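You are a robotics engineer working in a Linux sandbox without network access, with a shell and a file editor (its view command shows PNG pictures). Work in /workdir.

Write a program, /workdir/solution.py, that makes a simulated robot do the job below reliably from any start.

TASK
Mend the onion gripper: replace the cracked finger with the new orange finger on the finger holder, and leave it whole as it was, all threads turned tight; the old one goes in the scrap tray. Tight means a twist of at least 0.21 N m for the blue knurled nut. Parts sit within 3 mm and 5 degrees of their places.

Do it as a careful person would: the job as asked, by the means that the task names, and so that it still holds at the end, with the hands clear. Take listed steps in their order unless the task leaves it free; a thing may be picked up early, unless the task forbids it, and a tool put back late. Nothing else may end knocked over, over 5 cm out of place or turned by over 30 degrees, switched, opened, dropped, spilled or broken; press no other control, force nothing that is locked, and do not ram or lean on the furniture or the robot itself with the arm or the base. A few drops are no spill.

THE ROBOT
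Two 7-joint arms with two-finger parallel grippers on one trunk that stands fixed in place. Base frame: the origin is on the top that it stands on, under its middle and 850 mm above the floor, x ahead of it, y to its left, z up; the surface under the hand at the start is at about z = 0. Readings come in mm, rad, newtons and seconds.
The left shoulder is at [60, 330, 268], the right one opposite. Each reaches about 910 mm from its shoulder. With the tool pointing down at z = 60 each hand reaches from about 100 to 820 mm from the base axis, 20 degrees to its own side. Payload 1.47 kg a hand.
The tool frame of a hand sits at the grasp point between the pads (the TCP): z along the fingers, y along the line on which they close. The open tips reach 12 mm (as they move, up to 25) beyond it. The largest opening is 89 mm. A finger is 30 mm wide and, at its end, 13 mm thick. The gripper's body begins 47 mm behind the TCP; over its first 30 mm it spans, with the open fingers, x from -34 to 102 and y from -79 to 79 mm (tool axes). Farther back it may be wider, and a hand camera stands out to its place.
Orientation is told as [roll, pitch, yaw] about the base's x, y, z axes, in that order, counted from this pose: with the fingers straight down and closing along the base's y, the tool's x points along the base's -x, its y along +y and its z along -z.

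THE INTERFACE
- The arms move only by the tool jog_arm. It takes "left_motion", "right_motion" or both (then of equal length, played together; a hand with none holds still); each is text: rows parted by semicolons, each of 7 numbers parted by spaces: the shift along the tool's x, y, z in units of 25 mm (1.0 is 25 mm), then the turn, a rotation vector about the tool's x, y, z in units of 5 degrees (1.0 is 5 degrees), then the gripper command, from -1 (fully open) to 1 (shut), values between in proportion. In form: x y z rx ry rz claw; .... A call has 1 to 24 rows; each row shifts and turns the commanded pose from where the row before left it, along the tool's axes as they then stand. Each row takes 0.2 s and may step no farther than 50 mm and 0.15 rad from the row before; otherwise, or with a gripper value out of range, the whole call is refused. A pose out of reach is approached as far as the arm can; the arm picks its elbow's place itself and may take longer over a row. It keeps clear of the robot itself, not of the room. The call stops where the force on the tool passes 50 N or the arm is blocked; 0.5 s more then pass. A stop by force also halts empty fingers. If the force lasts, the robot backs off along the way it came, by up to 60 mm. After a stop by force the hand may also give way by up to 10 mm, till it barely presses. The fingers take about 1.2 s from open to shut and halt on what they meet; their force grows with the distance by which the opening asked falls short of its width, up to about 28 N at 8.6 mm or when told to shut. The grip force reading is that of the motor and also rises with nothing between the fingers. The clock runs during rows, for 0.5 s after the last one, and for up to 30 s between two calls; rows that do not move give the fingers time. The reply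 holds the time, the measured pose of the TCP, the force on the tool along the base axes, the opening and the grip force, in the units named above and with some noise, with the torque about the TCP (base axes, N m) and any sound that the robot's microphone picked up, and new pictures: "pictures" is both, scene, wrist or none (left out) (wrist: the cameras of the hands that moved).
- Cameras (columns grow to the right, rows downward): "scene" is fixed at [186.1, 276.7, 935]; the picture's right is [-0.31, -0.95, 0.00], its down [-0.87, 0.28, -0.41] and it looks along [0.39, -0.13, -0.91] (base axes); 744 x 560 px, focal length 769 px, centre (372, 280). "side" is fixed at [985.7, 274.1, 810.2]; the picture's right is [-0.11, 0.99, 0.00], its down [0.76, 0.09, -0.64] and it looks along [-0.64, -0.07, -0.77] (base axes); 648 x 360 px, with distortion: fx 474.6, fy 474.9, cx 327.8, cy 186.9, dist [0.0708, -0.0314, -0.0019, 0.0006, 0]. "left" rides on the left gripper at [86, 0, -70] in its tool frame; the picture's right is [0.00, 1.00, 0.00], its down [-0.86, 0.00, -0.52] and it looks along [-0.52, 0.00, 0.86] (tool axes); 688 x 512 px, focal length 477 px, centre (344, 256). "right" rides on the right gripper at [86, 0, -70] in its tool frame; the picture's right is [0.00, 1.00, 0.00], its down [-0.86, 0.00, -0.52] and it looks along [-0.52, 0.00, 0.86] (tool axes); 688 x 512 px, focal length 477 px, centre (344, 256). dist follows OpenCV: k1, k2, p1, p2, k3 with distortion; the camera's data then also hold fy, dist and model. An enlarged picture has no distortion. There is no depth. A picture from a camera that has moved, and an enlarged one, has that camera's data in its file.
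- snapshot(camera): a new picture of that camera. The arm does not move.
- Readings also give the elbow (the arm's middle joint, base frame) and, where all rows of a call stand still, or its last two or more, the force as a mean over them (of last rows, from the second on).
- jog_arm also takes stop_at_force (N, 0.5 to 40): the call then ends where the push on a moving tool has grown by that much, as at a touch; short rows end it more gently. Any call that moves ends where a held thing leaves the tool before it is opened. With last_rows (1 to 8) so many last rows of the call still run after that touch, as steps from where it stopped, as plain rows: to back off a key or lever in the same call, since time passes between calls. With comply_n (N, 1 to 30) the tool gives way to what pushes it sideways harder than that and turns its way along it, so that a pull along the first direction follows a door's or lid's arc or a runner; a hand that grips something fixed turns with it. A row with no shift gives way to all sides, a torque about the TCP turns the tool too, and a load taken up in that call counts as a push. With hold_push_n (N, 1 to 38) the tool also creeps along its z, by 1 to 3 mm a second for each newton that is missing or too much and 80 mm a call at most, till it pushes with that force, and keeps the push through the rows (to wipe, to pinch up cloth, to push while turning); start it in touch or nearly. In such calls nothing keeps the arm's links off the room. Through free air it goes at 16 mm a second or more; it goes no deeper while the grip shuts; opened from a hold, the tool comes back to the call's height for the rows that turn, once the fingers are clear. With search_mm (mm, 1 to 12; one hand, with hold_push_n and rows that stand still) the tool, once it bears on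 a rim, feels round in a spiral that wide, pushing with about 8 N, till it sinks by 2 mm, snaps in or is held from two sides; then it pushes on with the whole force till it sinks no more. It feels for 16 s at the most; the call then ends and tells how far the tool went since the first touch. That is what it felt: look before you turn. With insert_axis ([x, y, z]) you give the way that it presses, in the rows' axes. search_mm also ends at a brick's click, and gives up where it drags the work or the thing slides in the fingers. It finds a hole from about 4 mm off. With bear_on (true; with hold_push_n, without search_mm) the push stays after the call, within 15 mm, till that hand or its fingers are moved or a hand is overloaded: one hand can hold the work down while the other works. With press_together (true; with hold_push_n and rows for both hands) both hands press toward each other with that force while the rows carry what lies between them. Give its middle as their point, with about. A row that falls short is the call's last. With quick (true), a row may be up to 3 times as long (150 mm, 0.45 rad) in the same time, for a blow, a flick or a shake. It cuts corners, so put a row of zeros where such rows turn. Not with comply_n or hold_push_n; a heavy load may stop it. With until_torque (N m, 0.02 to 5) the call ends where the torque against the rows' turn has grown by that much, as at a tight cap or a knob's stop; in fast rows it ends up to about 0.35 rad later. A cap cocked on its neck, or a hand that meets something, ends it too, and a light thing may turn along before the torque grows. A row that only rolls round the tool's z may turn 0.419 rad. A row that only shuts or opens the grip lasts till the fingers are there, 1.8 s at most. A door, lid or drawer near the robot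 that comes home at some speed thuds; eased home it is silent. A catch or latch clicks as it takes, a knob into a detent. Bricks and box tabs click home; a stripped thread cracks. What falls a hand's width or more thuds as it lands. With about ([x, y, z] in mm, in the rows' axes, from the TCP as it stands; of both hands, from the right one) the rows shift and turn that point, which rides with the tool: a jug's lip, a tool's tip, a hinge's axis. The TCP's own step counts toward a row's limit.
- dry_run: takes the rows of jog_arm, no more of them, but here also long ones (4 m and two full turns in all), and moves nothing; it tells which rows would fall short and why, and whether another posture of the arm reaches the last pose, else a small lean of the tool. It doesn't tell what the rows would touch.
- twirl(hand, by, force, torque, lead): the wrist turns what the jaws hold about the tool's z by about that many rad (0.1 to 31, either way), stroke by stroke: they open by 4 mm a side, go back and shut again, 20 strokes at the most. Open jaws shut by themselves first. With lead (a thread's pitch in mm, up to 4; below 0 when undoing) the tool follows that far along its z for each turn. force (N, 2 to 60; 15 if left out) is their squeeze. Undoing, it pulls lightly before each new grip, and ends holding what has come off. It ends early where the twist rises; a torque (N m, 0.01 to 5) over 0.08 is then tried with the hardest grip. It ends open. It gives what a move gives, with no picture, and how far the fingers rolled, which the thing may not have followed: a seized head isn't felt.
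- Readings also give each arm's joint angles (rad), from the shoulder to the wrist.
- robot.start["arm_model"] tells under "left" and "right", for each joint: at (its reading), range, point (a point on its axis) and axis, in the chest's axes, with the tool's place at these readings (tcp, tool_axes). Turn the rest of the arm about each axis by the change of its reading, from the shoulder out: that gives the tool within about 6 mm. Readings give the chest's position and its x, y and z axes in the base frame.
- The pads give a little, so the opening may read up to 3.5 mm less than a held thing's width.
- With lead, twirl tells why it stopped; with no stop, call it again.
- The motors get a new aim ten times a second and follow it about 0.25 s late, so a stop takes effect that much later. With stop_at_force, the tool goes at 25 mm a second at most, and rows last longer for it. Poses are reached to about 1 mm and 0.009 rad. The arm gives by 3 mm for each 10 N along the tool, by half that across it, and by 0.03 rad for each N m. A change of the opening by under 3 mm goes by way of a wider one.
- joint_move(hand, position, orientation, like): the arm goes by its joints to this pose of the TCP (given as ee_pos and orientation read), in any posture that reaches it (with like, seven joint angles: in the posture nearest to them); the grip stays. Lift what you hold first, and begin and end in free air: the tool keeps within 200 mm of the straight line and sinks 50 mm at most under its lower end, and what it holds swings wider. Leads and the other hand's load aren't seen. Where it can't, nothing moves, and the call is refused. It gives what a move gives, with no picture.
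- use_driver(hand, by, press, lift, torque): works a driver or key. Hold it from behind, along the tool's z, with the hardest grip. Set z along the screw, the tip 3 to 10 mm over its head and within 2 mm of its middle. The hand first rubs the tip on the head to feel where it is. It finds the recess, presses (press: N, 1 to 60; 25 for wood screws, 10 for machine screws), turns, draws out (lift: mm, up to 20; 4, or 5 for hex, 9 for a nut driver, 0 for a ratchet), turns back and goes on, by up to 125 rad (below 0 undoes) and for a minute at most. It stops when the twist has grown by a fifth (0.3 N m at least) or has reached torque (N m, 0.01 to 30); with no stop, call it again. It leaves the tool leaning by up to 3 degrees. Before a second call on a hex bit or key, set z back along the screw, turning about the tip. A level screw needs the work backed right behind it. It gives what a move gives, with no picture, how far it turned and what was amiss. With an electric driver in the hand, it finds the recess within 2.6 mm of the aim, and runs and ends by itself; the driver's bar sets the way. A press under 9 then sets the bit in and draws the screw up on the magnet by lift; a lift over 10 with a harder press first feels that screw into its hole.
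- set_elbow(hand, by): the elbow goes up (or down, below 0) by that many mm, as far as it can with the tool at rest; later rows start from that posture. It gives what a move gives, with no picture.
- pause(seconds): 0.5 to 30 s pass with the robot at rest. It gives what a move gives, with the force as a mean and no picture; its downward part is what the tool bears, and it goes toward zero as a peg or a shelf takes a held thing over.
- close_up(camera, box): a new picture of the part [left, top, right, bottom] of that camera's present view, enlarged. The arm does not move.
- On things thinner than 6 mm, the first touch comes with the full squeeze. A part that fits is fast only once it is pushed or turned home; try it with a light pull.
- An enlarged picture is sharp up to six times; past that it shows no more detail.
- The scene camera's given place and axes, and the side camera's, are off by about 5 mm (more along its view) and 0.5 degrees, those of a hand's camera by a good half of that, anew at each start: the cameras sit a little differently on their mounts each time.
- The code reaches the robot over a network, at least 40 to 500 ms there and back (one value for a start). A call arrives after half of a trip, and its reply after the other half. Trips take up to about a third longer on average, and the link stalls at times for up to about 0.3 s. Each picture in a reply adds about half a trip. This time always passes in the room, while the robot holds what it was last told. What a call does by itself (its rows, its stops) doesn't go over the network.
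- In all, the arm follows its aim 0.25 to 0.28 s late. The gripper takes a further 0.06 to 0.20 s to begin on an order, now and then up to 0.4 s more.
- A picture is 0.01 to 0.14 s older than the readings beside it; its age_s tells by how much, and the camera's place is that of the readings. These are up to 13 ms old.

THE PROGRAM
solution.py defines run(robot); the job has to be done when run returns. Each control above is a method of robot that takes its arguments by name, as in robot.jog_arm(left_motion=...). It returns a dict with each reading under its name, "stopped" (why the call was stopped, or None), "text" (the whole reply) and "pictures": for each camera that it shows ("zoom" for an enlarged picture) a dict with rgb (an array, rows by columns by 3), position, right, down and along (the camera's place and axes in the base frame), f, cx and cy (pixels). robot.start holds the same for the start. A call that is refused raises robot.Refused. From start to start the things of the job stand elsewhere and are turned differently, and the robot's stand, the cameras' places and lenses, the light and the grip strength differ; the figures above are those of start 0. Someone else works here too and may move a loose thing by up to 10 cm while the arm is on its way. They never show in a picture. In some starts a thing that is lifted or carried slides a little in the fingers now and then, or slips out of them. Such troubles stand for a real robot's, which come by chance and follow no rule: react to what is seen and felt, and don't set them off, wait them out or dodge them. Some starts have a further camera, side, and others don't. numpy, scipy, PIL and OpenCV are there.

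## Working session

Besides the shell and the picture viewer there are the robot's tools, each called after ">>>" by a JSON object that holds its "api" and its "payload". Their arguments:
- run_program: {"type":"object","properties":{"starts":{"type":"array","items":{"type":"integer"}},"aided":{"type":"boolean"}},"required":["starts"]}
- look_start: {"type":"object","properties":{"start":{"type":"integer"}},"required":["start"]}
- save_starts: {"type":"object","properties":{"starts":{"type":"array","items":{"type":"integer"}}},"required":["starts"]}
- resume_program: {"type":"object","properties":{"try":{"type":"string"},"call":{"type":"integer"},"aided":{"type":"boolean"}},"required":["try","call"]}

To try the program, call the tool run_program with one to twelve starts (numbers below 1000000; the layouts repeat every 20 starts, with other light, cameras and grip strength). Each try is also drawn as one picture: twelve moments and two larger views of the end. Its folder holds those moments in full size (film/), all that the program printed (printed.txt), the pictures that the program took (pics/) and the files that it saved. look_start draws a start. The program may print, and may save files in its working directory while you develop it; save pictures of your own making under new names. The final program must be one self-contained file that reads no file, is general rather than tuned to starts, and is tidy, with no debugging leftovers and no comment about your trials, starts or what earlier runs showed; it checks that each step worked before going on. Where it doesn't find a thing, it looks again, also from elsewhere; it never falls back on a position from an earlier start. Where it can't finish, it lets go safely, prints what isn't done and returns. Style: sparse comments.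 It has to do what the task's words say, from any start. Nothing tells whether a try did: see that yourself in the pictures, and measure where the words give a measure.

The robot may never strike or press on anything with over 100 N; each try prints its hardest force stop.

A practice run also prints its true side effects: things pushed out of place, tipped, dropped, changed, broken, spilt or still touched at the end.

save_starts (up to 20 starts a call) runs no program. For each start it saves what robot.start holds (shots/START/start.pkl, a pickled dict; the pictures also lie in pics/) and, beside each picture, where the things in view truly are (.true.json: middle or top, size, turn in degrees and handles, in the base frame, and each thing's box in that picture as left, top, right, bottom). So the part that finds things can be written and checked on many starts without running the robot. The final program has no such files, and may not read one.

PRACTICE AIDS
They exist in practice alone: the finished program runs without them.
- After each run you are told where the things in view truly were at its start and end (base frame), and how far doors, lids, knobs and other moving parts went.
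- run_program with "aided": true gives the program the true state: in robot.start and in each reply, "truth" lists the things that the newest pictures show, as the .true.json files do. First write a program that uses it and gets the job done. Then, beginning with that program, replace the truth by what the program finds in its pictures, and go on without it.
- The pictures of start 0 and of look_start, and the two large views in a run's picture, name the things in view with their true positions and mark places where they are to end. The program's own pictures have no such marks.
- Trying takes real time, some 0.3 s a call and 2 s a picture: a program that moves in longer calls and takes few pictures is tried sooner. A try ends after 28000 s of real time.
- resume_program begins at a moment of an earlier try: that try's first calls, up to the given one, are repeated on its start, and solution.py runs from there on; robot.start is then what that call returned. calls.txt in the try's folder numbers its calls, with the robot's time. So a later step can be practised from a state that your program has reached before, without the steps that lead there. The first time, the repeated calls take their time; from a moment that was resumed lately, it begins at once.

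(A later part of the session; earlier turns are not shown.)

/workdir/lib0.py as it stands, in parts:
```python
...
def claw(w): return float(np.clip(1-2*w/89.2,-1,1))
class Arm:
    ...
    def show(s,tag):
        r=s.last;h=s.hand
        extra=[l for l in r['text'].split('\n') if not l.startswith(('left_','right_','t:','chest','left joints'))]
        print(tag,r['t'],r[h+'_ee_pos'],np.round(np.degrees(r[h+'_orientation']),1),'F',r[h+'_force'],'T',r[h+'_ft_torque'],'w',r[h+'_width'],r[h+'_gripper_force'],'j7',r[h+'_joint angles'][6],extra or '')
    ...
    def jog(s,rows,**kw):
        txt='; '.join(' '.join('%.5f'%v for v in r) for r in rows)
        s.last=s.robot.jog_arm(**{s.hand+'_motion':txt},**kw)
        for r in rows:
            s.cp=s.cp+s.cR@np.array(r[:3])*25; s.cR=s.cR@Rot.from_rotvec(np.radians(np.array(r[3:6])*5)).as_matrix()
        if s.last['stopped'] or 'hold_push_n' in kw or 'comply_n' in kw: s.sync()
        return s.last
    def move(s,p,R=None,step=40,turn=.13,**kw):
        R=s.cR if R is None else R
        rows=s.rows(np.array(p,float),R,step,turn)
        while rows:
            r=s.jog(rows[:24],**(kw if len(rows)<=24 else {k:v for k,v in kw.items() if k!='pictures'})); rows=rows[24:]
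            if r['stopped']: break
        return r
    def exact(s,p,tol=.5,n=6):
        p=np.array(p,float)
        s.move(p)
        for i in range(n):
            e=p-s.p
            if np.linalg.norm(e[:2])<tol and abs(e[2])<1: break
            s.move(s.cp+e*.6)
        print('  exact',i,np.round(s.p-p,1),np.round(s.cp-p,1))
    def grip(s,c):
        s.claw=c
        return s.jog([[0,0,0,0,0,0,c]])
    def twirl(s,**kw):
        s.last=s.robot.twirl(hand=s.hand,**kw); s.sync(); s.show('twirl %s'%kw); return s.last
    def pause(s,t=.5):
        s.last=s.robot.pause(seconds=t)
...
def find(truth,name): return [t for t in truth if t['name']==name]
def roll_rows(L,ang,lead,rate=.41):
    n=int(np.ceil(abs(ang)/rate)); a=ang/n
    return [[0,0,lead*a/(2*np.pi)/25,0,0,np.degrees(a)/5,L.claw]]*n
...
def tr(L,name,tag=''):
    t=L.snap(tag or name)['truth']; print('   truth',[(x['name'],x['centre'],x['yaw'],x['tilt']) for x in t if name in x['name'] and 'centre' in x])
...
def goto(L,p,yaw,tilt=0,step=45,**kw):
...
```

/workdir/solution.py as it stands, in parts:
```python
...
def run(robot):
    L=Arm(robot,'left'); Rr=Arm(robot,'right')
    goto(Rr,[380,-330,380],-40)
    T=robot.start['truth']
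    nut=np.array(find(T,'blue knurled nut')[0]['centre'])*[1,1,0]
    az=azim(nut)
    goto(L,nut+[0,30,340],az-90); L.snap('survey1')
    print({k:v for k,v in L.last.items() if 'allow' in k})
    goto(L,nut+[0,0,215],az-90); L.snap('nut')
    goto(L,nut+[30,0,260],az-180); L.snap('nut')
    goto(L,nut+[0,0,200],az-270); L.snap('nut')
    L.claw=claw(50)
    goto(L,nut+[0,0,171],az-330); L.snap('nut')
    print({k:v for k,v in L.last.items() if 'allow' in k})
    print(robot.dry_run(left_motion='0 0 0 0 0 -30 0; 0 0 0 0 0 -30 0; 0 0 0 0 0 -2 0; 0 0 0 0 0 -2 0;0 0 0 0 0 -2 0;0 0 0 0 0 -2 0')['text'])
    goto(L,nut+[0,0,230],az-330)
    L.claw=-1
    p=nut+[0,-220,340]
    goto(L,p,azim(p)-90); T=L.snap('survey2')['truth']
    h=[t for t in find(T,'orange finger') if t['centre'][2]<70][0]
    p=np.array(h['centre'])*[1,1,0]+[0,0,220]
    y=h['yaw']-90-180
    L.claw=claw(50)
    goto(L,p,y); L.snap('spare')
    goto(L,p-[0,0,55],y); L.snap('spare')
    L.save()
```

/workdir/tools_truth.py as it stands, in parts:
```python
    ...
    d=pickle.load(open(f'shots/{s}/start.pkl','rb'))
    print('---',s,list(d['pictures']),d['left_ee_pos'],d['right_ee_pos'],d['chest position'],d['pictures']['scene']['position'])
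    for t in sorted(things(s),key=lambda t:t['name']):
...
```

```bash
mkdir -p /workdir/src; cd /workdir; cat > src/a_head.py <<'E'
"""Mend the onion gripper: nut off, cover off, swap the cracked finger, cover on, nut tight.

Lengths are in mm, angles in degrees unless a name says otherwise. A pose is a 4 x 4 matrix.
"""
import cv2
import numpy as np
from scipy.spatial import ConvexHull
from scipy.spatial.transform import Rotation

UP = np.array([0.0, 0.0, 1.0])
TOOL_DOWN = np.diag([-1.0, 1.0, -1.0])


class Trouble(Exception):
    """A step could not be done."""


# ---------------------------------------------------------------- geometry

def turn(axis, angle):
    return Rotation.from_rotvec(np.radians(angle) * unit(axis)).as_matrix()


def unit(v):
    v = np.asarray(v, float)
    return v / max(np.linalg.norm(v), 1e-9)


def pose(place=(0, 0, 0), axes=None):
    out = np.eye(4)
    out[:3, 3] = place
    if axes is not None:
        out[:3, :3] = axes
    return out


def flat(x, y, z=0.0, yaw=0.0):
    return pose((x, y, z), turn(UP, yaw))


def apply(frame, points):
    return np.asarray(points, float) @ frame[:3, :3].T + frame[:3, 3]


def inverse(frame):
    return np.linalg.inv(frame)


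def shifted(frame, by):
    return pose(frame[:3, 3] + by, frame[:3, :3])


def nudged(frame, step):
    """The frame moved along and turned about its own axes (mm, degrees)."""
    return frame @ pose(step[:3], Rotation.from_rotvec(np.radians(step[3:6])).as_matrix())


def heading(v):
    return np.degrees(np.arctan2(v[1], v[0]))


def angle_between(a, b):
    return np.degrees(np.arccos(np.clip(unit(a) @ unit(b), -1, 1)))


def lean(frame):
    return angle_between(frame[:3, 2], UP)


def swing(a, b):
    """The least rotation that takes direction a to direction b."""
    axis = np.cross(a, b)
    if np.linalg.norm(axis) < 1e-6:
        axis = np.cross(a, [1.0, 0.3, 0.0])
    return turn(axis, angle_between(a, b))


def gap(a, b):
    """The level distance between two frames."""
    return np.linalg.norm(a[:2, 3] - b[:2, 3])


class Solid:
    """A convex piece. Its tint weighs red, green and blue so that the piece stands out."""

    def __init__(self, points, tint=None):
        hull = ConvexHull(points)
        self.points = np.asarray(points, float)[hull.vertices]
        self.planes = np.unique(np.round(hull.equations, 4), axis=0)
        self.tint = tint

    def distance(self, points):
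        return (points @ self.planes[:, :3].T + self.planes[:, 3]).max(axis=1)

    def hides(self, eye, points):
        start = self.planes[:, :3] @ eye + self.planes[:, 3]
        rate = (points - eye) @ self.planes[:, :3].T
        cut = -start / np.where(np.abs(rate) < 1e-9, 1e-9, rate)
        enter = np.where(rate < 0, cut, 0).max(axis=1)
        leave = np.where(rate < 0, 1, cut).min(axis=1)
        return (enter < leave) & (enter < 0.995)


def box(x, y, z, tint=None, rounding=0.0):
    corners = np.array([[a, b, c] for a in x for b in y for c in z], float)
    if not rounding:
        return Solid(corners, tint)
    outward = np.sign(corners - corners.mean(axis=0))
    bulge = [unit([a, b, c]) for a in (0, 1) for b in (0, 1) for c in (0, 1) if a or b or c]
    return Solid(np.vstack([corners + outward * rounding * (b - 1) for b in bulge]), tint)


def drum(radius, z, tint=None, sides=48):
    a = np.linspace(0, 2 * np.pi, sides, endpoint=False)
    return Solid(np.vstack([np.c_[radius * np.cos(a), radius * np.sin(a), np.full(sides, h)] for h in z]), tint)

E
cat > src/b_models.py <<'E'

# ---------------------------------------------------------------- the things

BLUE, ORANGE, RED = (-1.0, 0.0, 1.0), (1.0, 0.0, -1.0), (1.0, -1.0, 0.0)
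LIGHT, DARK = (0.2, 0.3, 0.2), (-0.2, -0.3, -0.2)

PALM_TOP, HEAD_TOP, COVER_TOP, STUD_TOP, NUT_TOP = 108.0, 124.0, 141.0, 153.0, 157.0
HOLDER_TOP, TRAY_FLOOR, SLOT_RADIUS = 94.0, 4.0, 34.0
PITCH, TIGHT, TWIST = 1.25, 0.21, 0.30

# Origins: nut and cover under their middles, a finger under its head, the others on the table.
NUT = [drum(14.7, (4, 16), BLUE), drum(8, (0, 4), sides=16)]
COVER = [drum(43, (0, 4), LIGHT, 96), drum(18, (4, 17), sides=24)]
BORE = [drum(4.6, (17.0, 17.1), DARK, 24)]
FINGER = [box((-14, 14), (-10, 10), (0, 16), ORANGE, 1.5),
          Solid([[x, s * y, z] for x in (-10, 10) for s in (-1, 1) for y, z in ((7, 0), (7, -10), (1.5, -80))], ORANGE)]
STAND = [box((-50, 50), (-50, 50), (98, PALM_TOP)), box((-85, 50), (-65, 65), (0, 10)),
         box((-82, -50), (-12, 12), (10, 110)), drum(4, (PALM_TOP, STUD_TOP), sides=12)]
HOLDER = [box((-30, 30), (-30, 30), (0, 6)), box((-18, 18), (14, 22), (6, 84)), box((-18, 18), (-14, 22), (84, HOLDER_TOP))]
TRAY = [box((-75, 75), (-36, 36), (0, 26), RED, 3)]
SLOTS = [flat(0, 0, 0, a) @ flat(SLOT_RADIUS, 0, PALM_TOP, 90) for a in (0, 90, 180, 270)]


def moved(solids, frame, tinted=True):
    return [Solid(apply(frame, s.points), s.tint if tinted else None) for s in solids]


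def tip_reach(width):
    """How far the fingertips stand out beyond the TCP."""
    return np.interp(width, (0, 18, 27, 36, 49, 67, 89), (24.6, 25.3, 25.0, 24.4, 23.0, 19.5, 12.0))


def jaws(width):
    tip, inner = tip_reach(width), width / 2
    return [part for s in (-1, 1) for part in (
        box((-16, 16), (s * (inner - 0.5), s * (inner + 13)), (tip - 62, tip + 1)),
        box((-18, 18), (s * (inner + 8), s * (inner + 34)), (-60, tip - 36)))]

E
cat > src/c_vision.py <<'E'

# ---------------------------------------------------------------- seeing

class View:
    """A picture and its camera. Mount is the correction of the camera's given place."""

    def __init__(self, picture, mount=None, tool=None, width=None):
        self.rgb = np.asarray(picture["rgb"], np.float32)
        axes = np.array([picture["right"], picture["down"], picture["along"]], float).T
        self.given = pose(picture["position"], Rotation.from_matrix(axes).as_matrix())
        self.mount = np.zeros(6) if mount is None else mount
        self.f, self.centre = picture["f"], np.array([picture["cx"], picture["cy"]]) - 0.5
        self.size = np.array(self.rgb.shape[1::-1])
        self.tool = tool
        self.blinds = [] if tool is None else moved(jaws(width), tool)

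    @property
    def camera(self):
        return nudged(self.given, self.mount)

    def project(self, points, camera=None):
        local = apply(inverse(self.camera if camera is None else camera), points)
        return self.f * local[:, :2] / np.maximum(local[:, 2:], 1.0) + self.centre

    def on_level(self, pixels, z):
        camera = self.camera
        pixels = np.atleast_2d(pixels)
        rays = np.c_[(pixels - self.centre) / self.f, np.ones(len(pixels))] @ camera[:3, :3].T
        return camera[:3, 3] + rays * ((z - camera[2, 3]) / np.minimum(rays[:, 2:], -1e-3))

    def shows(self, points, margin=3, hiders=()):
        pixels, eye = self.project(points), self.camera[:3, 3]
        seen = np.all((pixels > margin) & (pixels < self.size - 1 - margin), axis=1)
        for solid in [*self.blinds, *hiders]:
            seen[seen] = ~solid.hides(eye, points[seen])
        return seen

    def sample(self, pixels):
        grid = np.ascontiguousarray(pixels, np.float32)
        return cv2.remap(self.rgb, grid[..., 0], grid[..., 1], cv2.INTER_CUBIC, borderMode=cv2.BORDER_REPLICATE)


def outline(view, solids, frame, hiders=()):
    """Points on the visible outlines of tinted solids: in the solids' frame, with outward normals and tints."""
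    eye = apply(inverse(frame), view.camera[:3, 3])
    found = [np.zeros((0, 8))]
    for solid in solids:
        if solid.tint is None:
            continue
        pixels = view.project(apply(frame, solid.points))
        ring = cv2.convexHull(pixels.astype(np.float32), returnPoints=False).ravel()
        ring = np.r_[ring, ring[0]]
        sides = np.diff(pixels[ring], axis=0)
        run = np.r_[0, np.cumsum(np.linalg.norm(sides, axis=1) + 1e-9)]
        at = np.linspace(0, run[-1], int(np.clip(run[-1] / 4, 24, 120)), endpoint=False) + 1e-6
        side = np.searchsorted(run, at) - 1
        points = np.stack([np.interp(at, run, c) for c in solid.points[ring].T], axis=1)
        normals = sides[side] @ [[0, -1], [1, 0]] / np.diff(run)[side, None]
        normals *= np.sign(np.sum(normals * (pixels[ring[side]] - pixels.mean(axis=0)), axis=1))[:, None]
        seen = view.shows(apply(frame, points), hiders=hiders)
        for other in solids:
            if other is not solid:
                seen &= ~other.hides(eye, points)
                if other.tint == solid.tint:
                    seen &= ~other.hides(eye, eye + 3 * (points - eye))
        found.append(np.c_[points, normals, np.tile(solid.tint, (len(points), 1))][seen])
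    found = np.vstack(found)
    return found[:, :3], found[:, 3:5], found[:, 5:]


def edges(view, pixels, normals, tints, reach):
    """How far along each normal the tint falls most steeply, and whether it does at all."""
    steps = np.arange(-reach - 1.5, reach + 1.6, 0.5)
    line = pixels[:, None] + steps[None, :, None] * normals[:, None]
    across = (normals @ [[0, -1], [1, 0]])[:, None]
    level = np.sum(sum(view.sample(line + k * across) for k in (-1, 0, 1)) / 3 * tints[:, None], axis=2)
    fall = level[:, :-4] - level[:, 4:]
    best = np.argmax(fall[:, 1:-1], axis=1) + 1
    a, b, c = (fall[np.arange(len(best)), best + k] for k in (-1, 0, 1))
    fine = np.clip(0.5 * (a - c) / np.minimum(a - 2 * b + c, -1e-6), -1, 1)
    return steps[best + 2] + 0.5 * fine, (b > 6) & (b >= a) & (b >= c)


def fit(views, solids, frame, slack, reaches=(12, 6, 3, 2), hiders=(), mount_slack=None):
    """Fit the outline of solids to the views. Slack is how far each of the six freedoms may be off.

    Returns the pose and the share of the outline that lies on edges. With mount_slack the
    views' common mount is corrected as well.
    """
    slack = np.r_[slack, np.zeros(6) if mount_slack is None else mount_slack].astype(float)
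    free = np.flatnonzero(slack)
    state, share = np.r_[np.zeros(6), views[0].mount], 0.0

    def misses(x, marks):
        at = nudged(frame, x)
        return np.concatenate([
            np.sum((v.project(apply(at, p), None if mount_slack is None else nudged(v.given, x[6:])) - q) * n, axis=1)
            for v, p, n, q in marks])

    for reach in reaches:
        at, marks, tried = nudged(frame, state), [], 0
        for view in views:
            points, normals, tints = outline(view, solids, at, hiders)
            tried += len(points)
            if len(points):
                pixels = view.project(apply(at, points))
                offset, found = edges(view, pixels, normals, tints, reach)
                marks.append((view, points[found], normals[found], (pixels + offset[:, None] * normals)[found]))
        if sum(len(m[1]) for m in marks) < 12:
            return at, 0.0
        for _ in range(4):
            miss = misses(state, marks)
            slope = np.stack([(misses(state + 0.01 * np.eye(12)[i], marks) - miss) / 0.01 for i in free], axis=1)
            weight = 0.5 / (1 + (miss / (0.3 * reach)) ** 2)
            state[free] -= np.linalg.solve(slope.T * weight @ slope + np.diag(slack[free] ** -2),
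                                           slope.T * weight @ miss + state[free] / slack[free] ** 2)
        if mount_slack is not None:
            views[0].mount[:] = state[6:]
        share = np.sum(np.abs(misses(state, marks)) < 1.5) / tried
    return nudged(frame, state), share


def colour_mask(view, colour):
    hue, rich, bright = cv2.split(cv2.cvtColor(cv2.GaussianBlur(view.rgb, (0, 0), 1.0) / 255, cv2.COLOR_RGB2HSV))
    mask = {"blue": (hue > 200) & (hue < 240) & (rich > 0.4) & (bright > 0.15),
            "red": ((hue > 345) | (hue < 11)) & (rich > 0.42) & (bright > 0.15),
            "orange": (hue > 13) & (hue < 42) & (rich > 0.52) & (bright > 0.25),
            "brown": (hue > 8) & (hue < 42) & (rich > 0.27) & (rich < 0.66) & (bright > 0.18) & (bright < 0.8)}[colour]
    return cv2.morphologyEx(mask.astype(np.uint8), cv2.MORPH_OPEN, np.ones((3, 3), np.uint8))

E
cat > dev.py <<'E'
import glob,pickle,json,sys
src=''.join(open(f).read() for f in sorted(glob.glob('/workdir/src/[a-y]_*.py')))
exec(compile(src,'solution','exec'))
np.set_printoptions(precision=2,suppress=True,linewidth=170)
def tool_pose(p,o): return pose(p,Rotation.from_euler('xyz',o).as_matrix()@TOOL_DOWN)
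def draw(view,items,scale=2,box_=None,allsil=True):
    im=cv2.resize(np.clip(view.rgb,0,255).astype(np.uint8)[...,::-1],None,fx=scale,fy=scale,interpolation=cv2.INTER_CUBIC).copy()
    for solids,frame in items:
        for s in solids:
            px=(view.project(apply(frame,s.points))+.5)*scale-.5
            h=cv2.convexHull(px.astype(np.float32))
            cv2.polylines(im,[np.round(h*16).astype(np.int32)],True,(0,255,0) if s.tint else (255,0,255),1,cv2.LINE_AA,4)
    if box_: im=im[box_[1]*scale:box_[3]*scale,box_[0]*scale:box_[2]*scale]
    return im
def sheet(path,ims,cols,size=None):
    if size: ims=[cv2.resize(i,size,interpolation=cv2.INTER_AREA) for i in ims]
    h=max(i.shape[0] for i in ims);w=max(i.shape[1] for i in ims)
    ims=[cv2.copyMakeBorder(i,0,h-i.shape[0],0,w-i.shape[1],0) for i in ims]
    while len(ims)%cols: ims.append(ims[0]*0)
    cv2.imwrite(path,np.vstack([np.hstack(ims[i:i+cols]) for i in range(0,len(ims),cols)]))
def truth(T,name): return [t for t in T if t['name']==name]
E
cat > t1.py <<'E'
from dev import *
import time
for d in sorted(glob.glob('runs/007_*')):
    sh=pickle.load(open(d+'/shots.pkl','rb'))
    mount=np.zeros(6)
    V=[View(s[1],mount,tool_pose(s[3],s[4]),50 if i==4 else 89) for i,s in enumerate(sh[:5])]
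    T=sh[1][2]; n=truth(T,'blue knurled nut')[0]; yaw=n['yaw']-90
    HEAD=[FINGER[0]]
    M=moved(NUT,flat(0,0,141))+moved(COVER,flat(0,0,124))
    t=time.time()
    fr,sc=fit(V[:4],M,flat(n['centre'][0]+1,n['centre'][1]-1,0,yaw),[5,5,1,0,0,0],reaches=(16,10,6,3,2,2),mount_slack=[2,2,2,.4,.4,.4])
    print(d,fr[:3,3],n['centre'],round(sc,2),mount,round(time.time()-t,1),[ (lambda r:(r[0][:3,3]-fr[:3,3]).round(2).tolist())(fit([v],M[:2],fr,[5,5,5,0,0,0],reaches=(4,2,2))) for v in V[1:]])
    if '25' in d or '39' in d:
        sheet('tmp/a.png' if '25' in d else 'tmp/b.png',[draw(v,[(M,fr),(STAND,fr)]+[(FINGER,fr@s) for s in SLOTS]+[(v.blinds,np.eye(4))],2,(100,0,590,480)) for v in V[1:]],2)
E
python3 t1.py
```

```text
runs/007_start22 [478.48 378.28   0.78] [479.0, 379.0, 149.0] 0.82 [ 3.62  0.49  3.9  -0.05 -0.33  0.36] 0.4 [[0.73, -2.74, -4.87], [-2.94, -0.21, -5.57], [0.13, 3.02, -4.2], [1.42, 0.8, -0.96]]
runs/007_start25 [573.96 396.75  -0.06] [574.0, 397.0, 149.0] 0.77 [-0.6   0.39 -0.08  0.05 -0.18 -0.02] 0.3 [[0.78, -2.86, -4.84], [-3.25, -0.36, -6.2], [0.16, 3.18, -4.87], [3.76, 1.92, -4.48]]
runs/007_start28 [562.54 380.21   0.87] [563.0, 381.0, 149.0] 0.74 [-0.89  0.99  4.76  0.19 -0.2   0.31] 0.4 [[0.84, -3.38, -5.53], [-4.16, -0.49, -7.69], [0.07, 3.7, -5.79], [3.47, 2.0, -4.37]]
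runs/007_start30 [595.69 370.87  -2.06] [596.0, 370.0, 149.0] 0.75 [-2.82  1.69 -8.79  0.27 -0.24  0.36] 0.3 [[0.44, -3.73, -5.75], [-3.94, -0.88, -7.21], [-0.14, 3.11, -5.53], [3.24, 2.05, -4.6]]
runs/007_start33 [550.82 323.3   -1.14] [552.0, 324.0, 149.0] 0.81 [ 2.81  0.53 -5.24  0.26 -0.35  0.16] 0.3 [[0.17, -2.87, -5.19], [-3.68, 0.16, -6.8], [0.69, 3.31, -4.89], [3.36, 1.73, -4.16]]
runs/007_start34 [224.38 525.92   0.05] [225.0, 526.0, 149.0] 0.81 [-0.49  0.    0.29 -0.1   0.17 -0.04] 0.4 [[2.66, -2.37, -4.98], [-2.65, -2.62, -6.46], [-1.96, 1.58, -4.55], [0.85, 3.05, -3.96]]
runs/007_start35 [556.9  366.68  -0.  ] [558.0, 367.0, 149.0] 0.79 [ 2.19  1.2   0.87  0.07  0.49 -0.38] 0.4 [[0.59, -2.67, -4.61], [-3.43, -0.01, -6.41], [0.21, 3.06, -4.52], [3.47, 1.73, -3.54]]
runs/007_start37 [584.91 316.8   -0.22] [585.0, 317.0, 149.0] 0.78 [ 0.4  -3.33 -2.83 -0.1   0.36 -0.19] 0.3 [[0.51, -3.31, -5.44], [-3.95, 0.19, -6.8], [0.65, 3.69, -5.25], [3.92, 1.66, -4.28]]
runs/007_start39 [417.95 375.02   0.59] [418.0, 375.0, 149.0] 0.81 [ 2.96 -1.6   1.77 -0.12  0.01  0.13] 0.4 [[0.31, -3.39, -4.94], [-3.54, -0.65, -6.34], [-0.05, 2.46, -4.26], [2.6, 1.83, -3.44]]
runs/007_start47 [518.33 380.95   0.21] [519.0, 381.0, 149.0] 0.74 [-3.39  0.75  1.46  0.4  -0.02  0.25] 0.4 [[0.94, -3.16, -5.27], [-3.71, -0.65, -7.12], [-0.01, 3.14, -5.09], [3.22, 2.04, -4.22]]
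```

View /workdir/tmp/a.png

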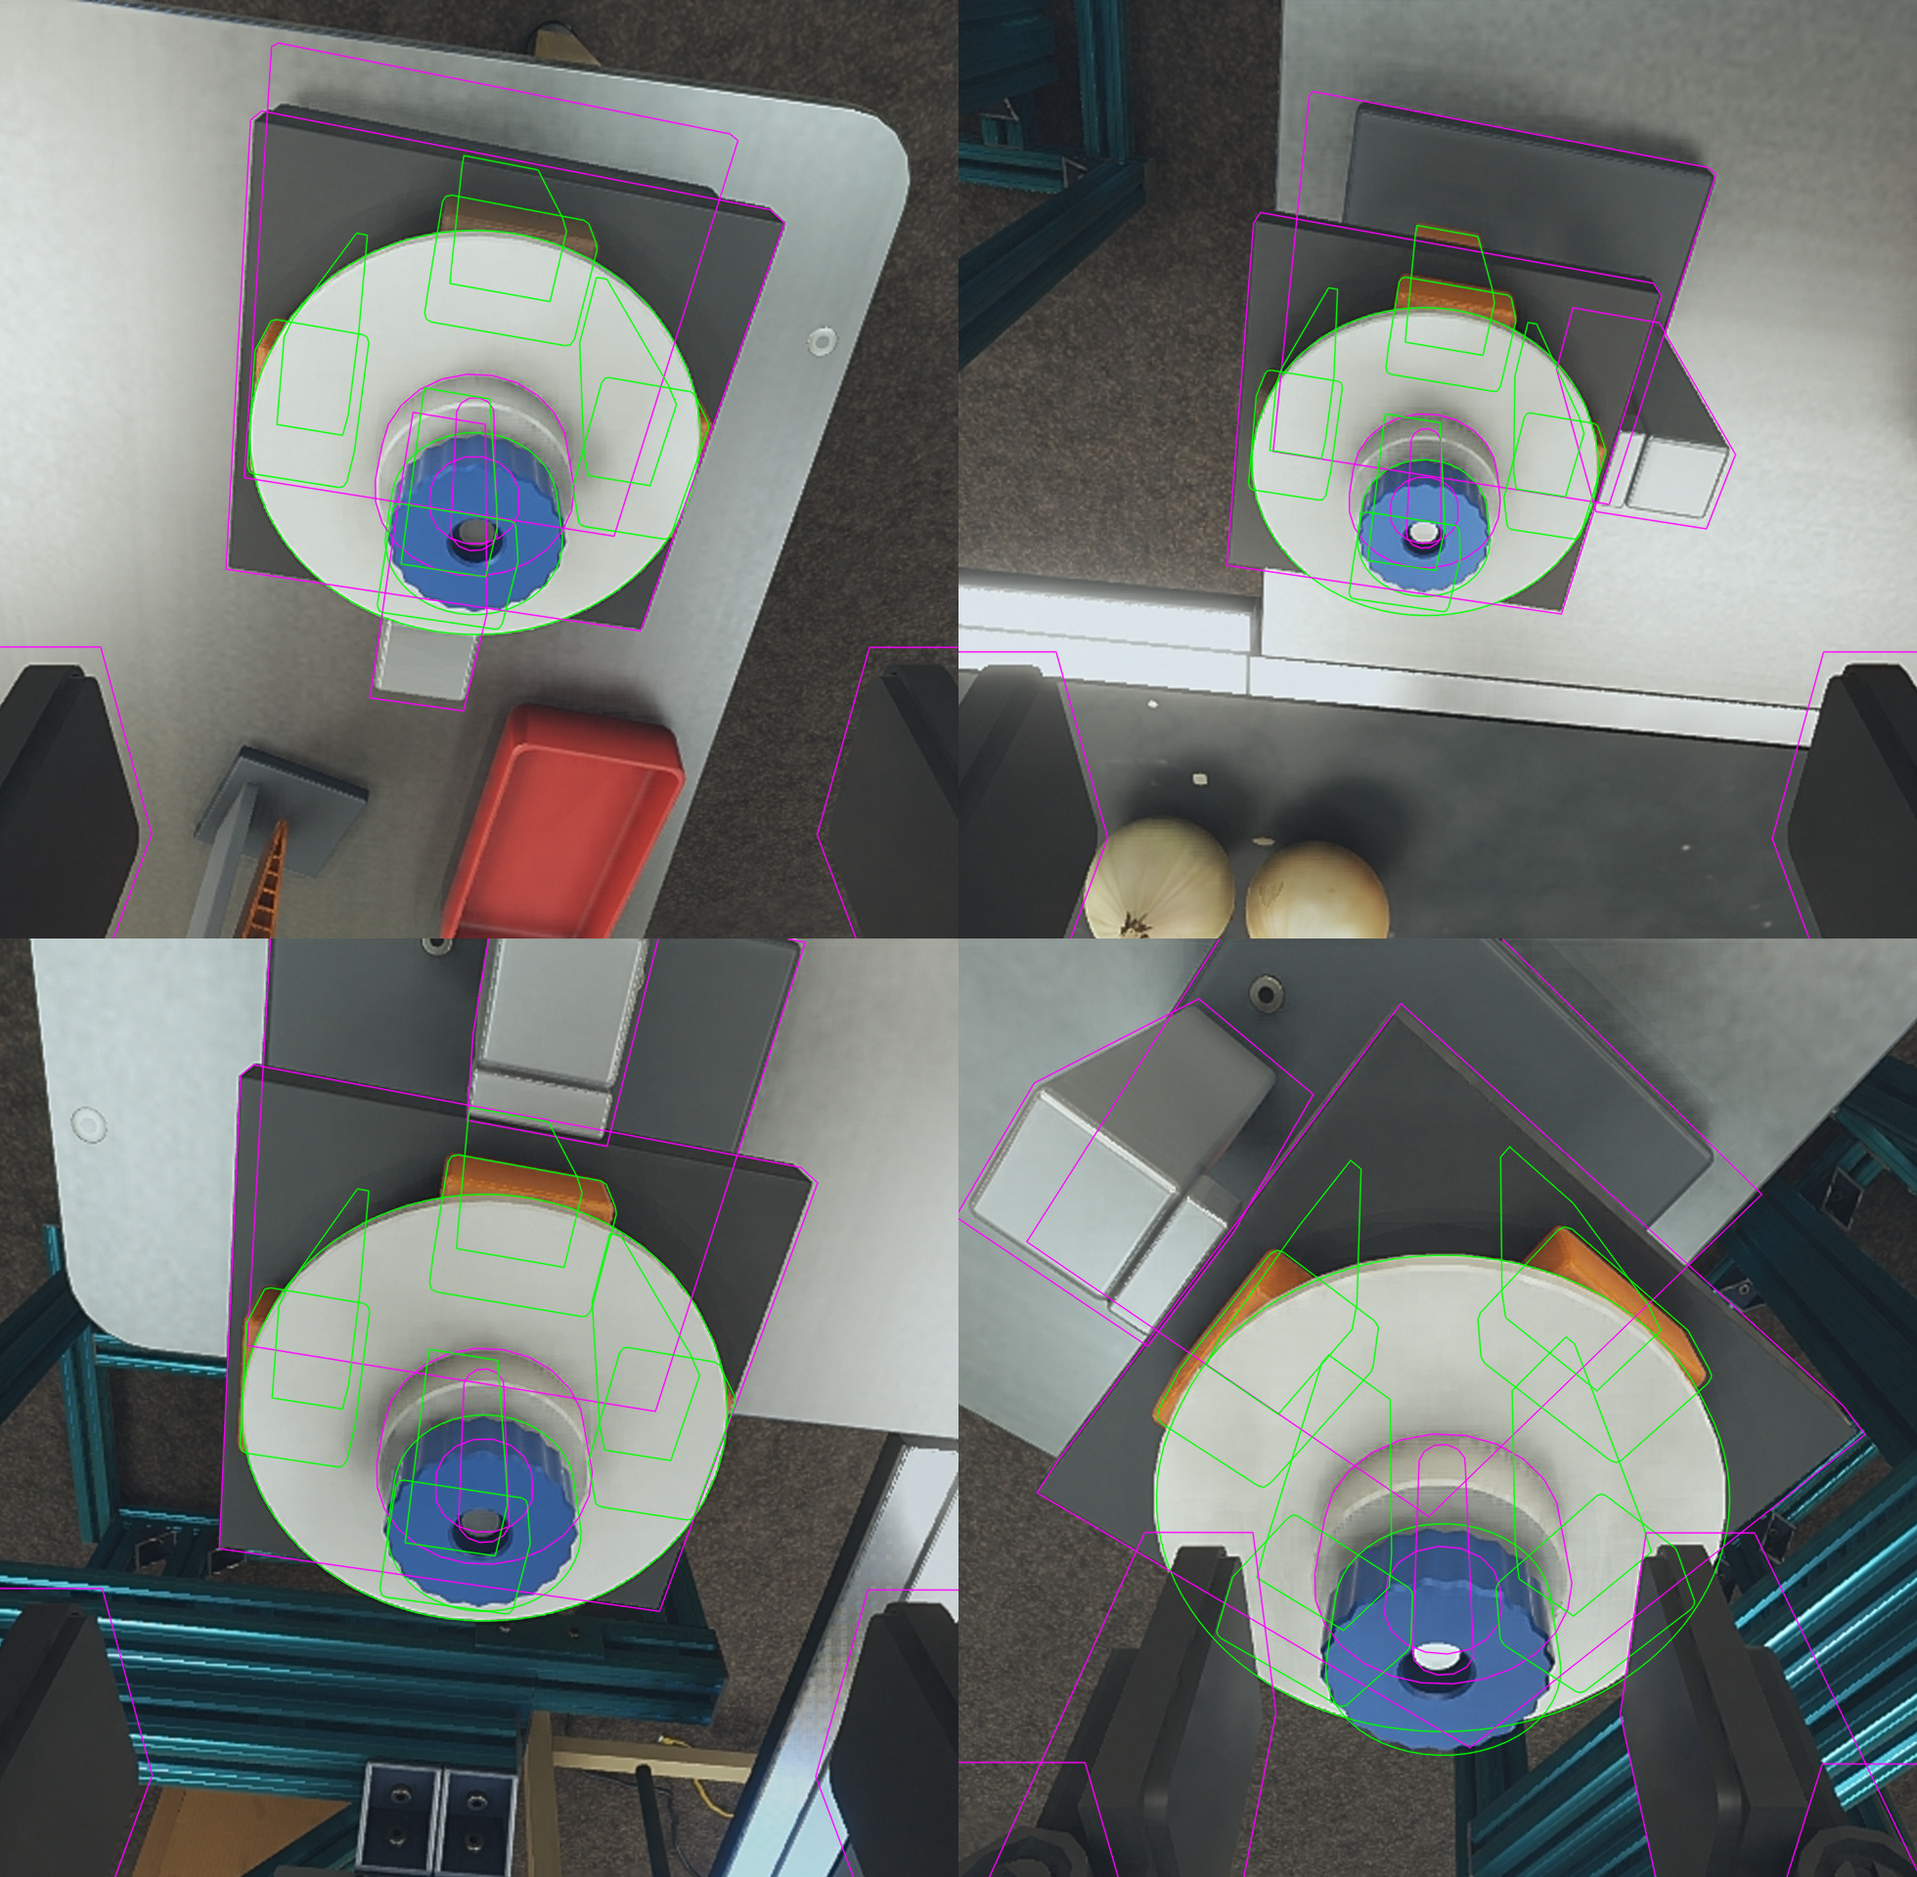

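```bash
cd /workdir; cat > t1.py <<'E'
from dev import *
def resid(V,solids,fr,hiders=(),reach=3):
    out=[]
    for v in V:
        p,n,t=outline(v,solids,fr,hiders)
        if not len(p): continue
        px=v.project(apply(fr,p)); o,f=edges(v,px,n,t,reach)
        d=np.linalg.norm(apply(fr,p)-v.camera[:3,3],axis=1)/v.f
        out.append(np.c_[p,n,o*d,o][f])
    return np.vstack(out)
NUT=[drum(14.3,(4,16),BLUE)]
PALM=[box((-50,50),(-50,50),(98,108),DARK)]
BASE=[box((-85,30),(-65,65),(0,10),DARK)]
R={k:[] for k in 'nut cover head palm base spare'.split()}
ims=[]
for d in sorted(glob.glob('runs/007_*')):
    sh=pickle.load(open(d+'/shots.pkl','rb'))
    mount=np.zeros(6)
    V=[View(s[1],mount,tool_pose(s[3],s[4]),50 if i in(4,6,7) else 89) for i,s in enumerate(sh)]
    T=sh[1][2]; n=truth(T,'blue knurled nut')[0]; yaw=n['yaw']-90
    N=moved(NUT,flat(0,0,141));C=moved(COVER,flat(0,0,124)); H=[s for k in SLOTS for s in moved(FINGER[:1],k)]
    M=N+C
    fr,sc=fit(V[:4],M,flat(n['centre'][0]+1,n['centre'][1]-1,0,yaw),[5,5,0,0,0,0],reaches=(16,10,6,3,2,2),mount_slack=[2,2,5,.4,.4,.4])
    fr,sc=fit(V[:5],M+H+PALM,fr,[5,5,0,0,0,2],reaches=(4,2,2),mount_slack=[2,2,5,.4,.4,.4])
    print(d,fr[:3,3],round(heading(fr[:,0])-yaw,1),n['centre'],round(sc,2),mount,[ (lambda r:(r[0][:3,3]-fr[:3,3]).round(1).tolist())(fit([v],N,fr,[5,5,5,0,0,0],reaches=(4,2,2))) for v in V[1:5:3]], (fit([V[4]],C+moved(N,np.eye(4),False),fr,[5,5,5,0,0,0],reaches=(4,2,2))[0]-fr)[:3,3])
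    un=lambda S:moved(S,np.eye(4),False)
    R['nut'].append(resid(V[1:5],N,fr)); R['cover'].append(resid(V[1:5],C+un(N),fr)); R['head'].append(resid(V[1:5],H+un(C),fr)); R['palm'].append(resid(V[1:5],PALM+un(C+N),fr));R['base'].append(resid(V[:5],BASE+un(C+N+PALM),fr,reach=10))
    h=[t for t in truth(sh[5][2],'orange finger') if t['centre'][2]<70][0]
    f0=flat(*h['centre'][:2],94,h['yaw'])
    f1,s1=fit(V[6:8],FINGER[:1],f0,[5,5,0,0,0,5])
    print('    spare',f1[:3,3],heading(f1[:,0]).round(1),h['centre'],h['yaw'],round(s1,2),[(fit([v],FINGER[:1],f0,[5,5,5,0,0,5])[0]-f1)[:3,3] for v in V[6:8]])
    R['spare'].append(resid(V[6:8],FINGER[:1],f1))
    if '28' in d:
        ims+=[draw(v,[(FINGER,f1),(HOLDER,shifted(f1,[0,0,-94]))],2,(144,0,544,400)) for v in V[6:7]]
        t=truth(sh[5][2],'scrap tray')[0]
        ims+=[draw(V[5],[(FINGER,f1),(HOLDER,shifted(f1,[0,0,-94])),(TRAY,flat(*t['centre'][:2],0,t['yaw']))],2,(144,0,544,400))]
sheet('tmp/a.png',ims,2)
for k,v in R.items():
    v=np.vstack(v); print(k,'up',np.median(v[v[:,4]<-.8,5:],0),'down',np.median(v[v[:,4]>.8,5:],0),'side',np.median(v[abs(v[:,3])>.8,5:],0), 'sd',np.std(v[:,6]).round(2))
v=np.vstack(R['base']); print('base +x',np.median(v[v[:,0]>29.9,5]),'-x',np.median(v[v[:,0]<-84.9,5]),'y',np.median(v[abs(v[:,1])>64.9,5]))
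E
python3 t1.py
```

```text
runs/007_start22 [478.82 378.3    0.  ] 359.7 [479.0, 379.0, 149.0] 0.83 [ 3.68 -0.53  4.59 -0.21 -0.38  0.59] [[0.1, -0.6, -1.9], [2.0, 1.1, -1.6]] [-0.15  0.02  0.63]
    spare [582.57 192.03  94.  ] 50.3 [583.0, 193.0, 62.0] 51.0 1.0 [array([0.26, 0.41, 0.14]), array([-0.42,  0.21, -0.82])]
runs/007_start25 [574.23 396.58   0.  ] 0.3 [574.0, 397.0, 149.0] 0.82 [-0.55  0.61 -0.3   0.03 -0.14 -0.41] [[0.5, -0.9, -1.6], [1.9, 1.4, -2.4]] [-0.08 -0.02 -0.01]
    spare [518.78 139.77  94.  ] 69.6 [518.0, 140.0, 62.0] 69.0 1.0 [array([-0.17,  0.03, -0.4 ]), array([-0.49,  0.22, -0.86])]
runs/007_start28 [562.75 380.09   0.  ] -0.6 [563.0, 381.0, 149.0] 0.78 [-0.58  1.03  5.23  0.26 -0.28  0.42] [[0.5, -1.7, -2.5], [1.9, 1.2, -2.1]] [-0.17  0.14  0.11]
    spare [574.99 232.75  94.  ] 91.8 [575.0, 233.0, 62.0] 92.0 1.0 [array([-0.01,  0.11, -0.59]), array([-0.45, -0.09, -0.56])]
runs/007_start30 [595.79 370.54   0.  ] -0.2 [596.0, 370.0, 149.0] 0.8 [ -2.92   2.9  -10.6    0.25  -0.22   0.41] [[0.1, -1.6, -2.4], [1.7, 1.2, -2.2]] [-0.02  0.36  0.18]
    spare [465.33 262.55  94.  ] 99.1 [465.0, 262.0, 62.0] 100.0 0.98 [array([-0.66, -0.16, -1.39]), array([-1.02, -0.14, -1.7 ])]
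runs/007_start33 [550.95 323.31   0.  ] 359.7 [552.0, 324.0, 149.0] 0.87 [ 2.98  1.27 -6.19  0.25 -0.41  0.03] [[0.1, -1.1, -2.0], [1.7, 1.0, -2.0]] [-0.13  0.03 -0.01]
    spare [476.91  58.    94.  ] 77.0 [477.0, 58.0, 62.0] 77.0 1.0 [array([-0.25,  0.13, -0.46]), array([-0.41,  0.09, -0.72])]
runs/007_start34 [224.64 525.62   0.  ] 360.1 [225.0, 526.0, 149.0] 0.86 [-0.37  0.07  0.4  -0.14  0.12  0.02] [[1.1, -1.0, -2.1], [0.4, 1.9, -2.2]] [-0.31  0.4   0.16]
    spare [285.24 275.13  94.  ] 113.9 [285.0, 275.0, 62.0] 114.0 1.0 [array([-0.31,  0.03, -0.38]), array([-0.36, -0.29, -0.74])]
runs/007_start35 [557.16 366.64   0.  ] 360.4 [558.0, 367.0, 149.0] 0.87 [ 2.17  1.01  0.88 -0.02  0.5  -0.59] [[0.2, -0.7, -1.5], [2.0, 1.1, -2.0]] [-0.17  0.03  0.31]
    spare [436.08 257.53  94.  ] 89.0 [436.0, 257.0, 62.0] 88.0 1.0 [array([-0.17, -0.08, -0.44]), array([-0.47,  0.1 , -0.74])]
runs/007_start37 [585.07 316.78   0.  ] 0.1 [585.0, 317.0, 149.0] 0.86 [ 0.34 -2.93 -3.11 -0.09  0.37 -0.41] [[0.3, -1.5, -2.3], [2.3, 1.0, -2.3]] [-0.18  0.01  0.06]
    spare [524.81 102.2   94.  ] 102.6 [525.0, 102.0, 62.0] 102.0 1.0 [array([-0.72, -0.16, -1.47]), array([-0.67, -0.15, -1.02])]
runs/007_start39 [418.02 374.86   0.  ] 360.0 [418.0, 375.0, 149.0] 0.84 [ 3.13 -1.45  2.41 -0.05 -0.08  0.29] [[0.1, -1.6, -2.1], [1.4, 1.1, -1.6]] [-0.25  0.38  0.38]
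    spare [448.74 220.8   94.  ] 103.9 [449.0, 221.0, 62.0] 104.0 1.0 [array([-0.49,  0.09, -1.12]), array([-0.66, -0.28, -1.02])]
runs/007_start47 [518.56 380.78   0.  ] -0.0 [519.0, 381.0, 149.0] 0.84 [-3.29  0.96  1.4   0.41 -0.04  0.27] [[0.4, -1.3, -2.0], [1.6, 1.1, -1.9]] [-0.28  0.12  0.24]
    spare [510.14 122.16  94.  ] 129.6 [511.0, 122.0, 62.0] 130.0 1.0 [array([-0.62, -0.41, -1.42]), array([-0.44, -0.54, -1.19])]
nut up [-0.42 -1.28] down [-0.39 -1.18] side [-0.01 -0.03] sd 1.1
cover up [-0.1  -0.31] down [0.21 0.48] side [0.04 0.1 ] sd 0.84
head up [0.03 0.09] down [0.18 0.53] side [0.04 0.11] sd 0.6
palm up [0.3  0.82] down [-0.38 -0.72] side [-0.12 -0.27] sd 1.0
base up [-0.29 -0.41] down [1.76 2.21] side [0.14 0.2 ] sd 4.16
spare up [-0.02 -0.06] down [-0.05 -0.13] side [-0.12 -0.34] sd 0.36
base +x 4.731321407356546 -x 0.19368905651201362 y -0.18738448282446288
```

View /workdir/tmp/a.png

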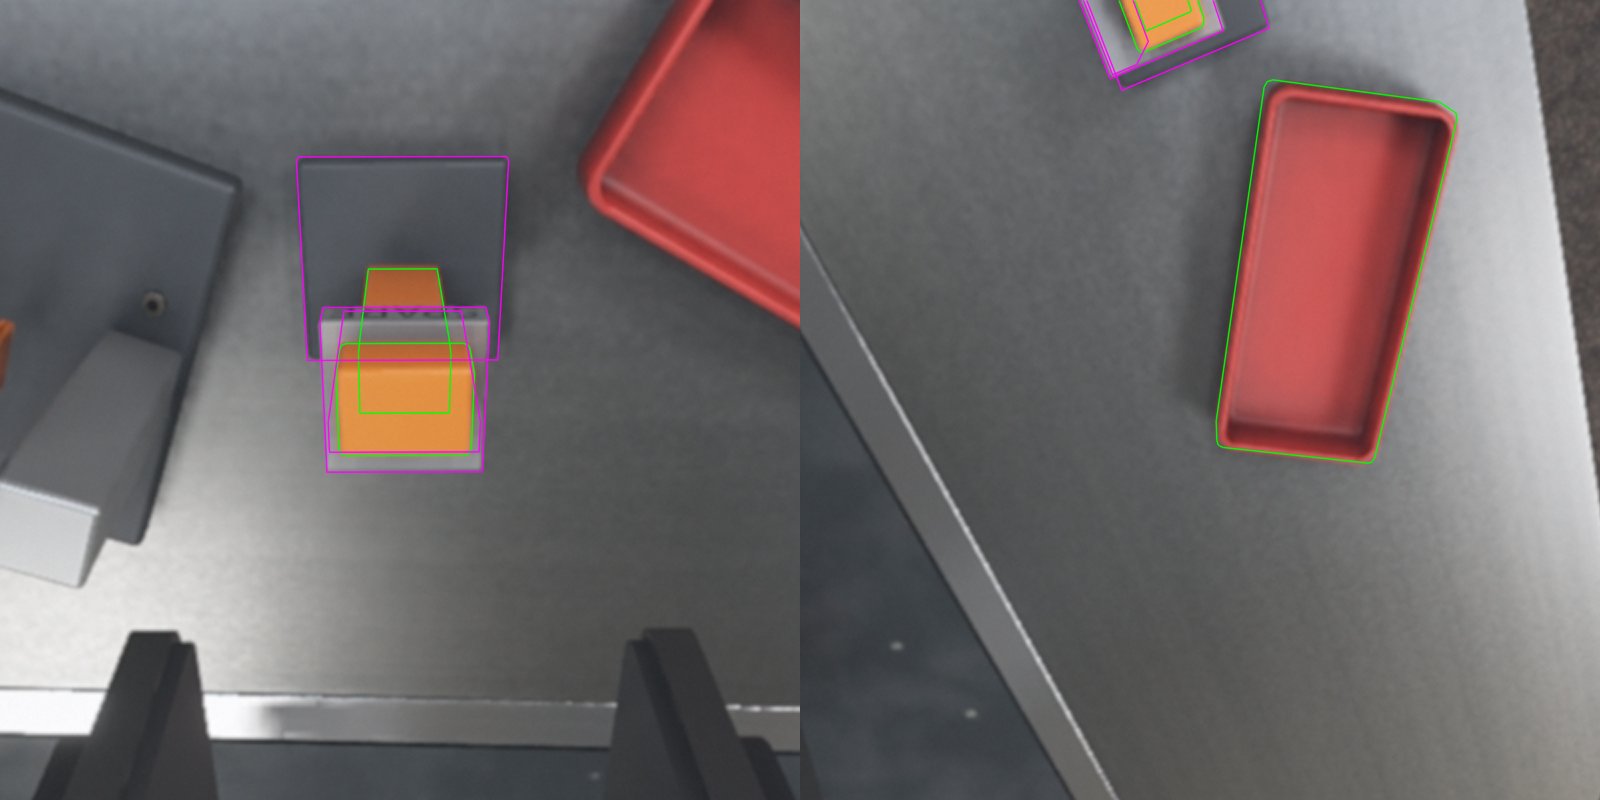

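```bash
cd /workdir; cat >> lib0.py <<'E'
import builtins
_log=open('log.txt','w')
def print(*a): builtins.print(*a,file=_log,flush=True)
E
cat lib0.py > solution.py; cat >> solution.py <<'E'
def run(robot):
    L=Arm(robot,'left')
    T=robot.start['truth']
    n=find(T,'blue knurled nut')[0]['centre']
    if n[0]==550:
        nut=np.array([549.5,376.6,0])
        L.claw=claw(50)
        goto(L,nut+[0,0,230],-60); L.exact(nut+[0,0,171],tol=.7,n=3); L.grip(1); L.pause(1); L.show('grip')
        for i in range(30):
            L.jog(roll_rows(L,np.radians(1 if i<8 else 4),1.25)+[[0,0,0,0,0,0,1]]*4); L.show('tight')
        tr(L,'nut')
        L.grip(claw(45))
        L.twirl(by=1,lead=1.25,torque=.4); tr(L,'nut')
        L.twirl(by=1,lead=1.25,torque=.6); tr(L,'nut')
        L.twirl(by=1,lead=1.25,torque=1.); tr(L,'nut')
    else:
        nut=np.array(n)*[1,1,0]
        L.claw=claw(20)
        goto(L,nut+[0,85,230],-90); goto(L,nut+[0,85,120],-90)
        L.move(nut+[0,45,120],step=2,stop_at_force=15); L.show('push'); tr(L,'gripper')
        goto(L,nut+[0,85,120],-90);goto(L,nut+[0,85,250],-90)
        h=np.array(find(T,'finger holder')[0]['centre'])*[1,1,0]
        goto(L,h+[0,70,250],-90);goto(L,h+[0,70,28],-90)
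        L.move(h+[0,30,28],step=2,stop_at_force=8); L.show('push'); tr(L,'holder')
        goto(L,h+[0,70,28],-90);goto(L,h+[0,70,250],-90);tr(L,'holder')
E
```

```text
(no output)
```

>>> {"api": "run_program", "payload": {"starts": [3,16], "aided": true}}

```text
start 3: the program ran to its end; ended at 104 s after 45 calls; force stops 0; side effects: none; picture: runs/008_start3/film.png
truly, at the start (base frame, mm): onion gripper middle [551.0, 359.0, 77.0], turned -176.0 degrees; orange finger middle [552.0, 343.0, 76.0], turned -176.0 degrees; orange finger middle [584.0, 379.0, 76.0], turned -86.0 degrees; orange finger middle [516.0, 374.0, 76.0], turned -86.0 degrees; orange finger middle [500.0, 155.0, 62.0], turned 86.0 degrees; round cover middle [549.0, 376.0, 132.0], turned -175.0 degrees; blue knurled nut middle [550.0, 376.0, 149.0], turned -176.0 degrees; cracked finger middle [547.0, 410.0, 76.0], turned -176.0 degrees; grip scrap top [547.0, 18.0, 4.0], turned 120.0 degrees; onion middle [250.0, 20.0, 31.0], turned 0.0 degrees; finger holder middle [500.0, 155.0, 47.0], turned 86.0 degrees; scrap tray middle [547.0, 18.0, 13.0], turned 120.0 degrees; onion middle [258.0, 417.0, 31.0], turned 0.0 degrees; onion middle [266.0, 496.0, 36.0], turned 0.0 degrees
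truly, at the end (base frame, mm): onion gripper middle [551.0, 359.0, 77.0], turned -176.0 degrees; orange finger middle [552.0, 342.0, 76.0], turned -176.0 degrees; orange finger middle [583.0, 379.0, 76.0], turned -86.0 degrees; orange finger middle [516.0, 374.0, 76.0], turned -86.0 degrees; orange finger middle [500.0, 155.0, 62.0], turned 86.0 degrees; round cover middle [549.0, 376.0, 132.0], turned -176.0 degrees; blue knurled nut middle [550.0, 376.0, 149.0], turned 144.0 degrees; cracked finger middle [547.0, 410.0, 76.0], turned -176.0 degrees; grip scrap top [547.0, 18.0, 4.0], turned 120.0 degrees; finger holder middle [500.0, 155.0, 47.0], turned 86.0 degrees; onion middle [258.0, 417.0, 31.0], turned 0.0 degrees; onion middle [266.0, 496.0, 36.0], turned 0.0 degrees; onion middle [250.0, 20.0, 31.0], turned 0.0 degrees; scrap tray middle [547.0, 18.0, 13.0], turned 120.0 degrees

start 16: the program ran to its end; ended at 24 s after 13 calls; force stops 0; side effects: none; picture: runs/008_start16/film.png
truly, at the start (base frame, mm): onion gripper middle [497.0, 342.0, 77.0], turned 179.0 degrees; orange finger middle [497.0, 325.0, 76.0], turned 179.0 degrees; orange finger middle [531.0, 359.0, 76.0], turned -90.0 degrees; orange finger middle [463.0, 359.0, 76.0], turned -91.0 degrees; orange finger middle [525.0, 116.0, 62.0], turned 121.0 degrees; round cover middle [497.0, 359.0, 132.0], turned 179.0 degrees; blue knurled nut middle [497.0, 359.0, 149.0], turned 179.0 degrees; cracked finger middle [497.0, 393.0, 76.0], turned 179.0 degrees; grip scrap top [643.0, 70.0, 4.0], turned 89.0 degrees; onion middle [266.0, 496.0, 36.0], turned 0.0 degrees; onion middle [258.0, 417.0, 31.0], turned 0.0 degrees; onion middle [250.0, 20.0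, 31.0], turned 0.0 degrees; finger holder middle [525.0, 116.0, 47.0], turned 121.0 degrees; onion middle [124.0, 510.0, 33.0], turned 0.0 degrees
truly, at the end (base frame, mm): onion gripper middle [497.0, 329.0, 77.0], turned -180.0 degrees; orange finger middle [497.0, 312.0, 76.0], turned -180.0 degrees; orange finger middle [531.0, 347.0, 76.0], turned -90.0 degrees; orange finger middle [463.0, 346.0, 76.0], turned -90.0 degrees; orange finger middle [521.0, 94.0, 62.0], turned 107.0 degrees; round cover middle [497.0, 347.0, 132.0], turned 180.0 degrees; blue knurled nut middle [497.0, 346.0, 149.0], turned -180.0 degrees; cracked finger middle [496.0, 380.0, 76.0], turned -180.0 degrees; grip scrap top [643.0, 70.0, 4.0], turned 89.0 degrees; finger holder middle [520.0, 93.0, 47.0], turned 107.0 degrees; scrap tray middle [643.0, 70.0, 13.0], turned 89.0 degrees; onion middle [250.0, 20.0, 31.0], turned 0.0 degrees; onion middle [258.0, 417.0, 31.0], turned 0.0 degrees
```

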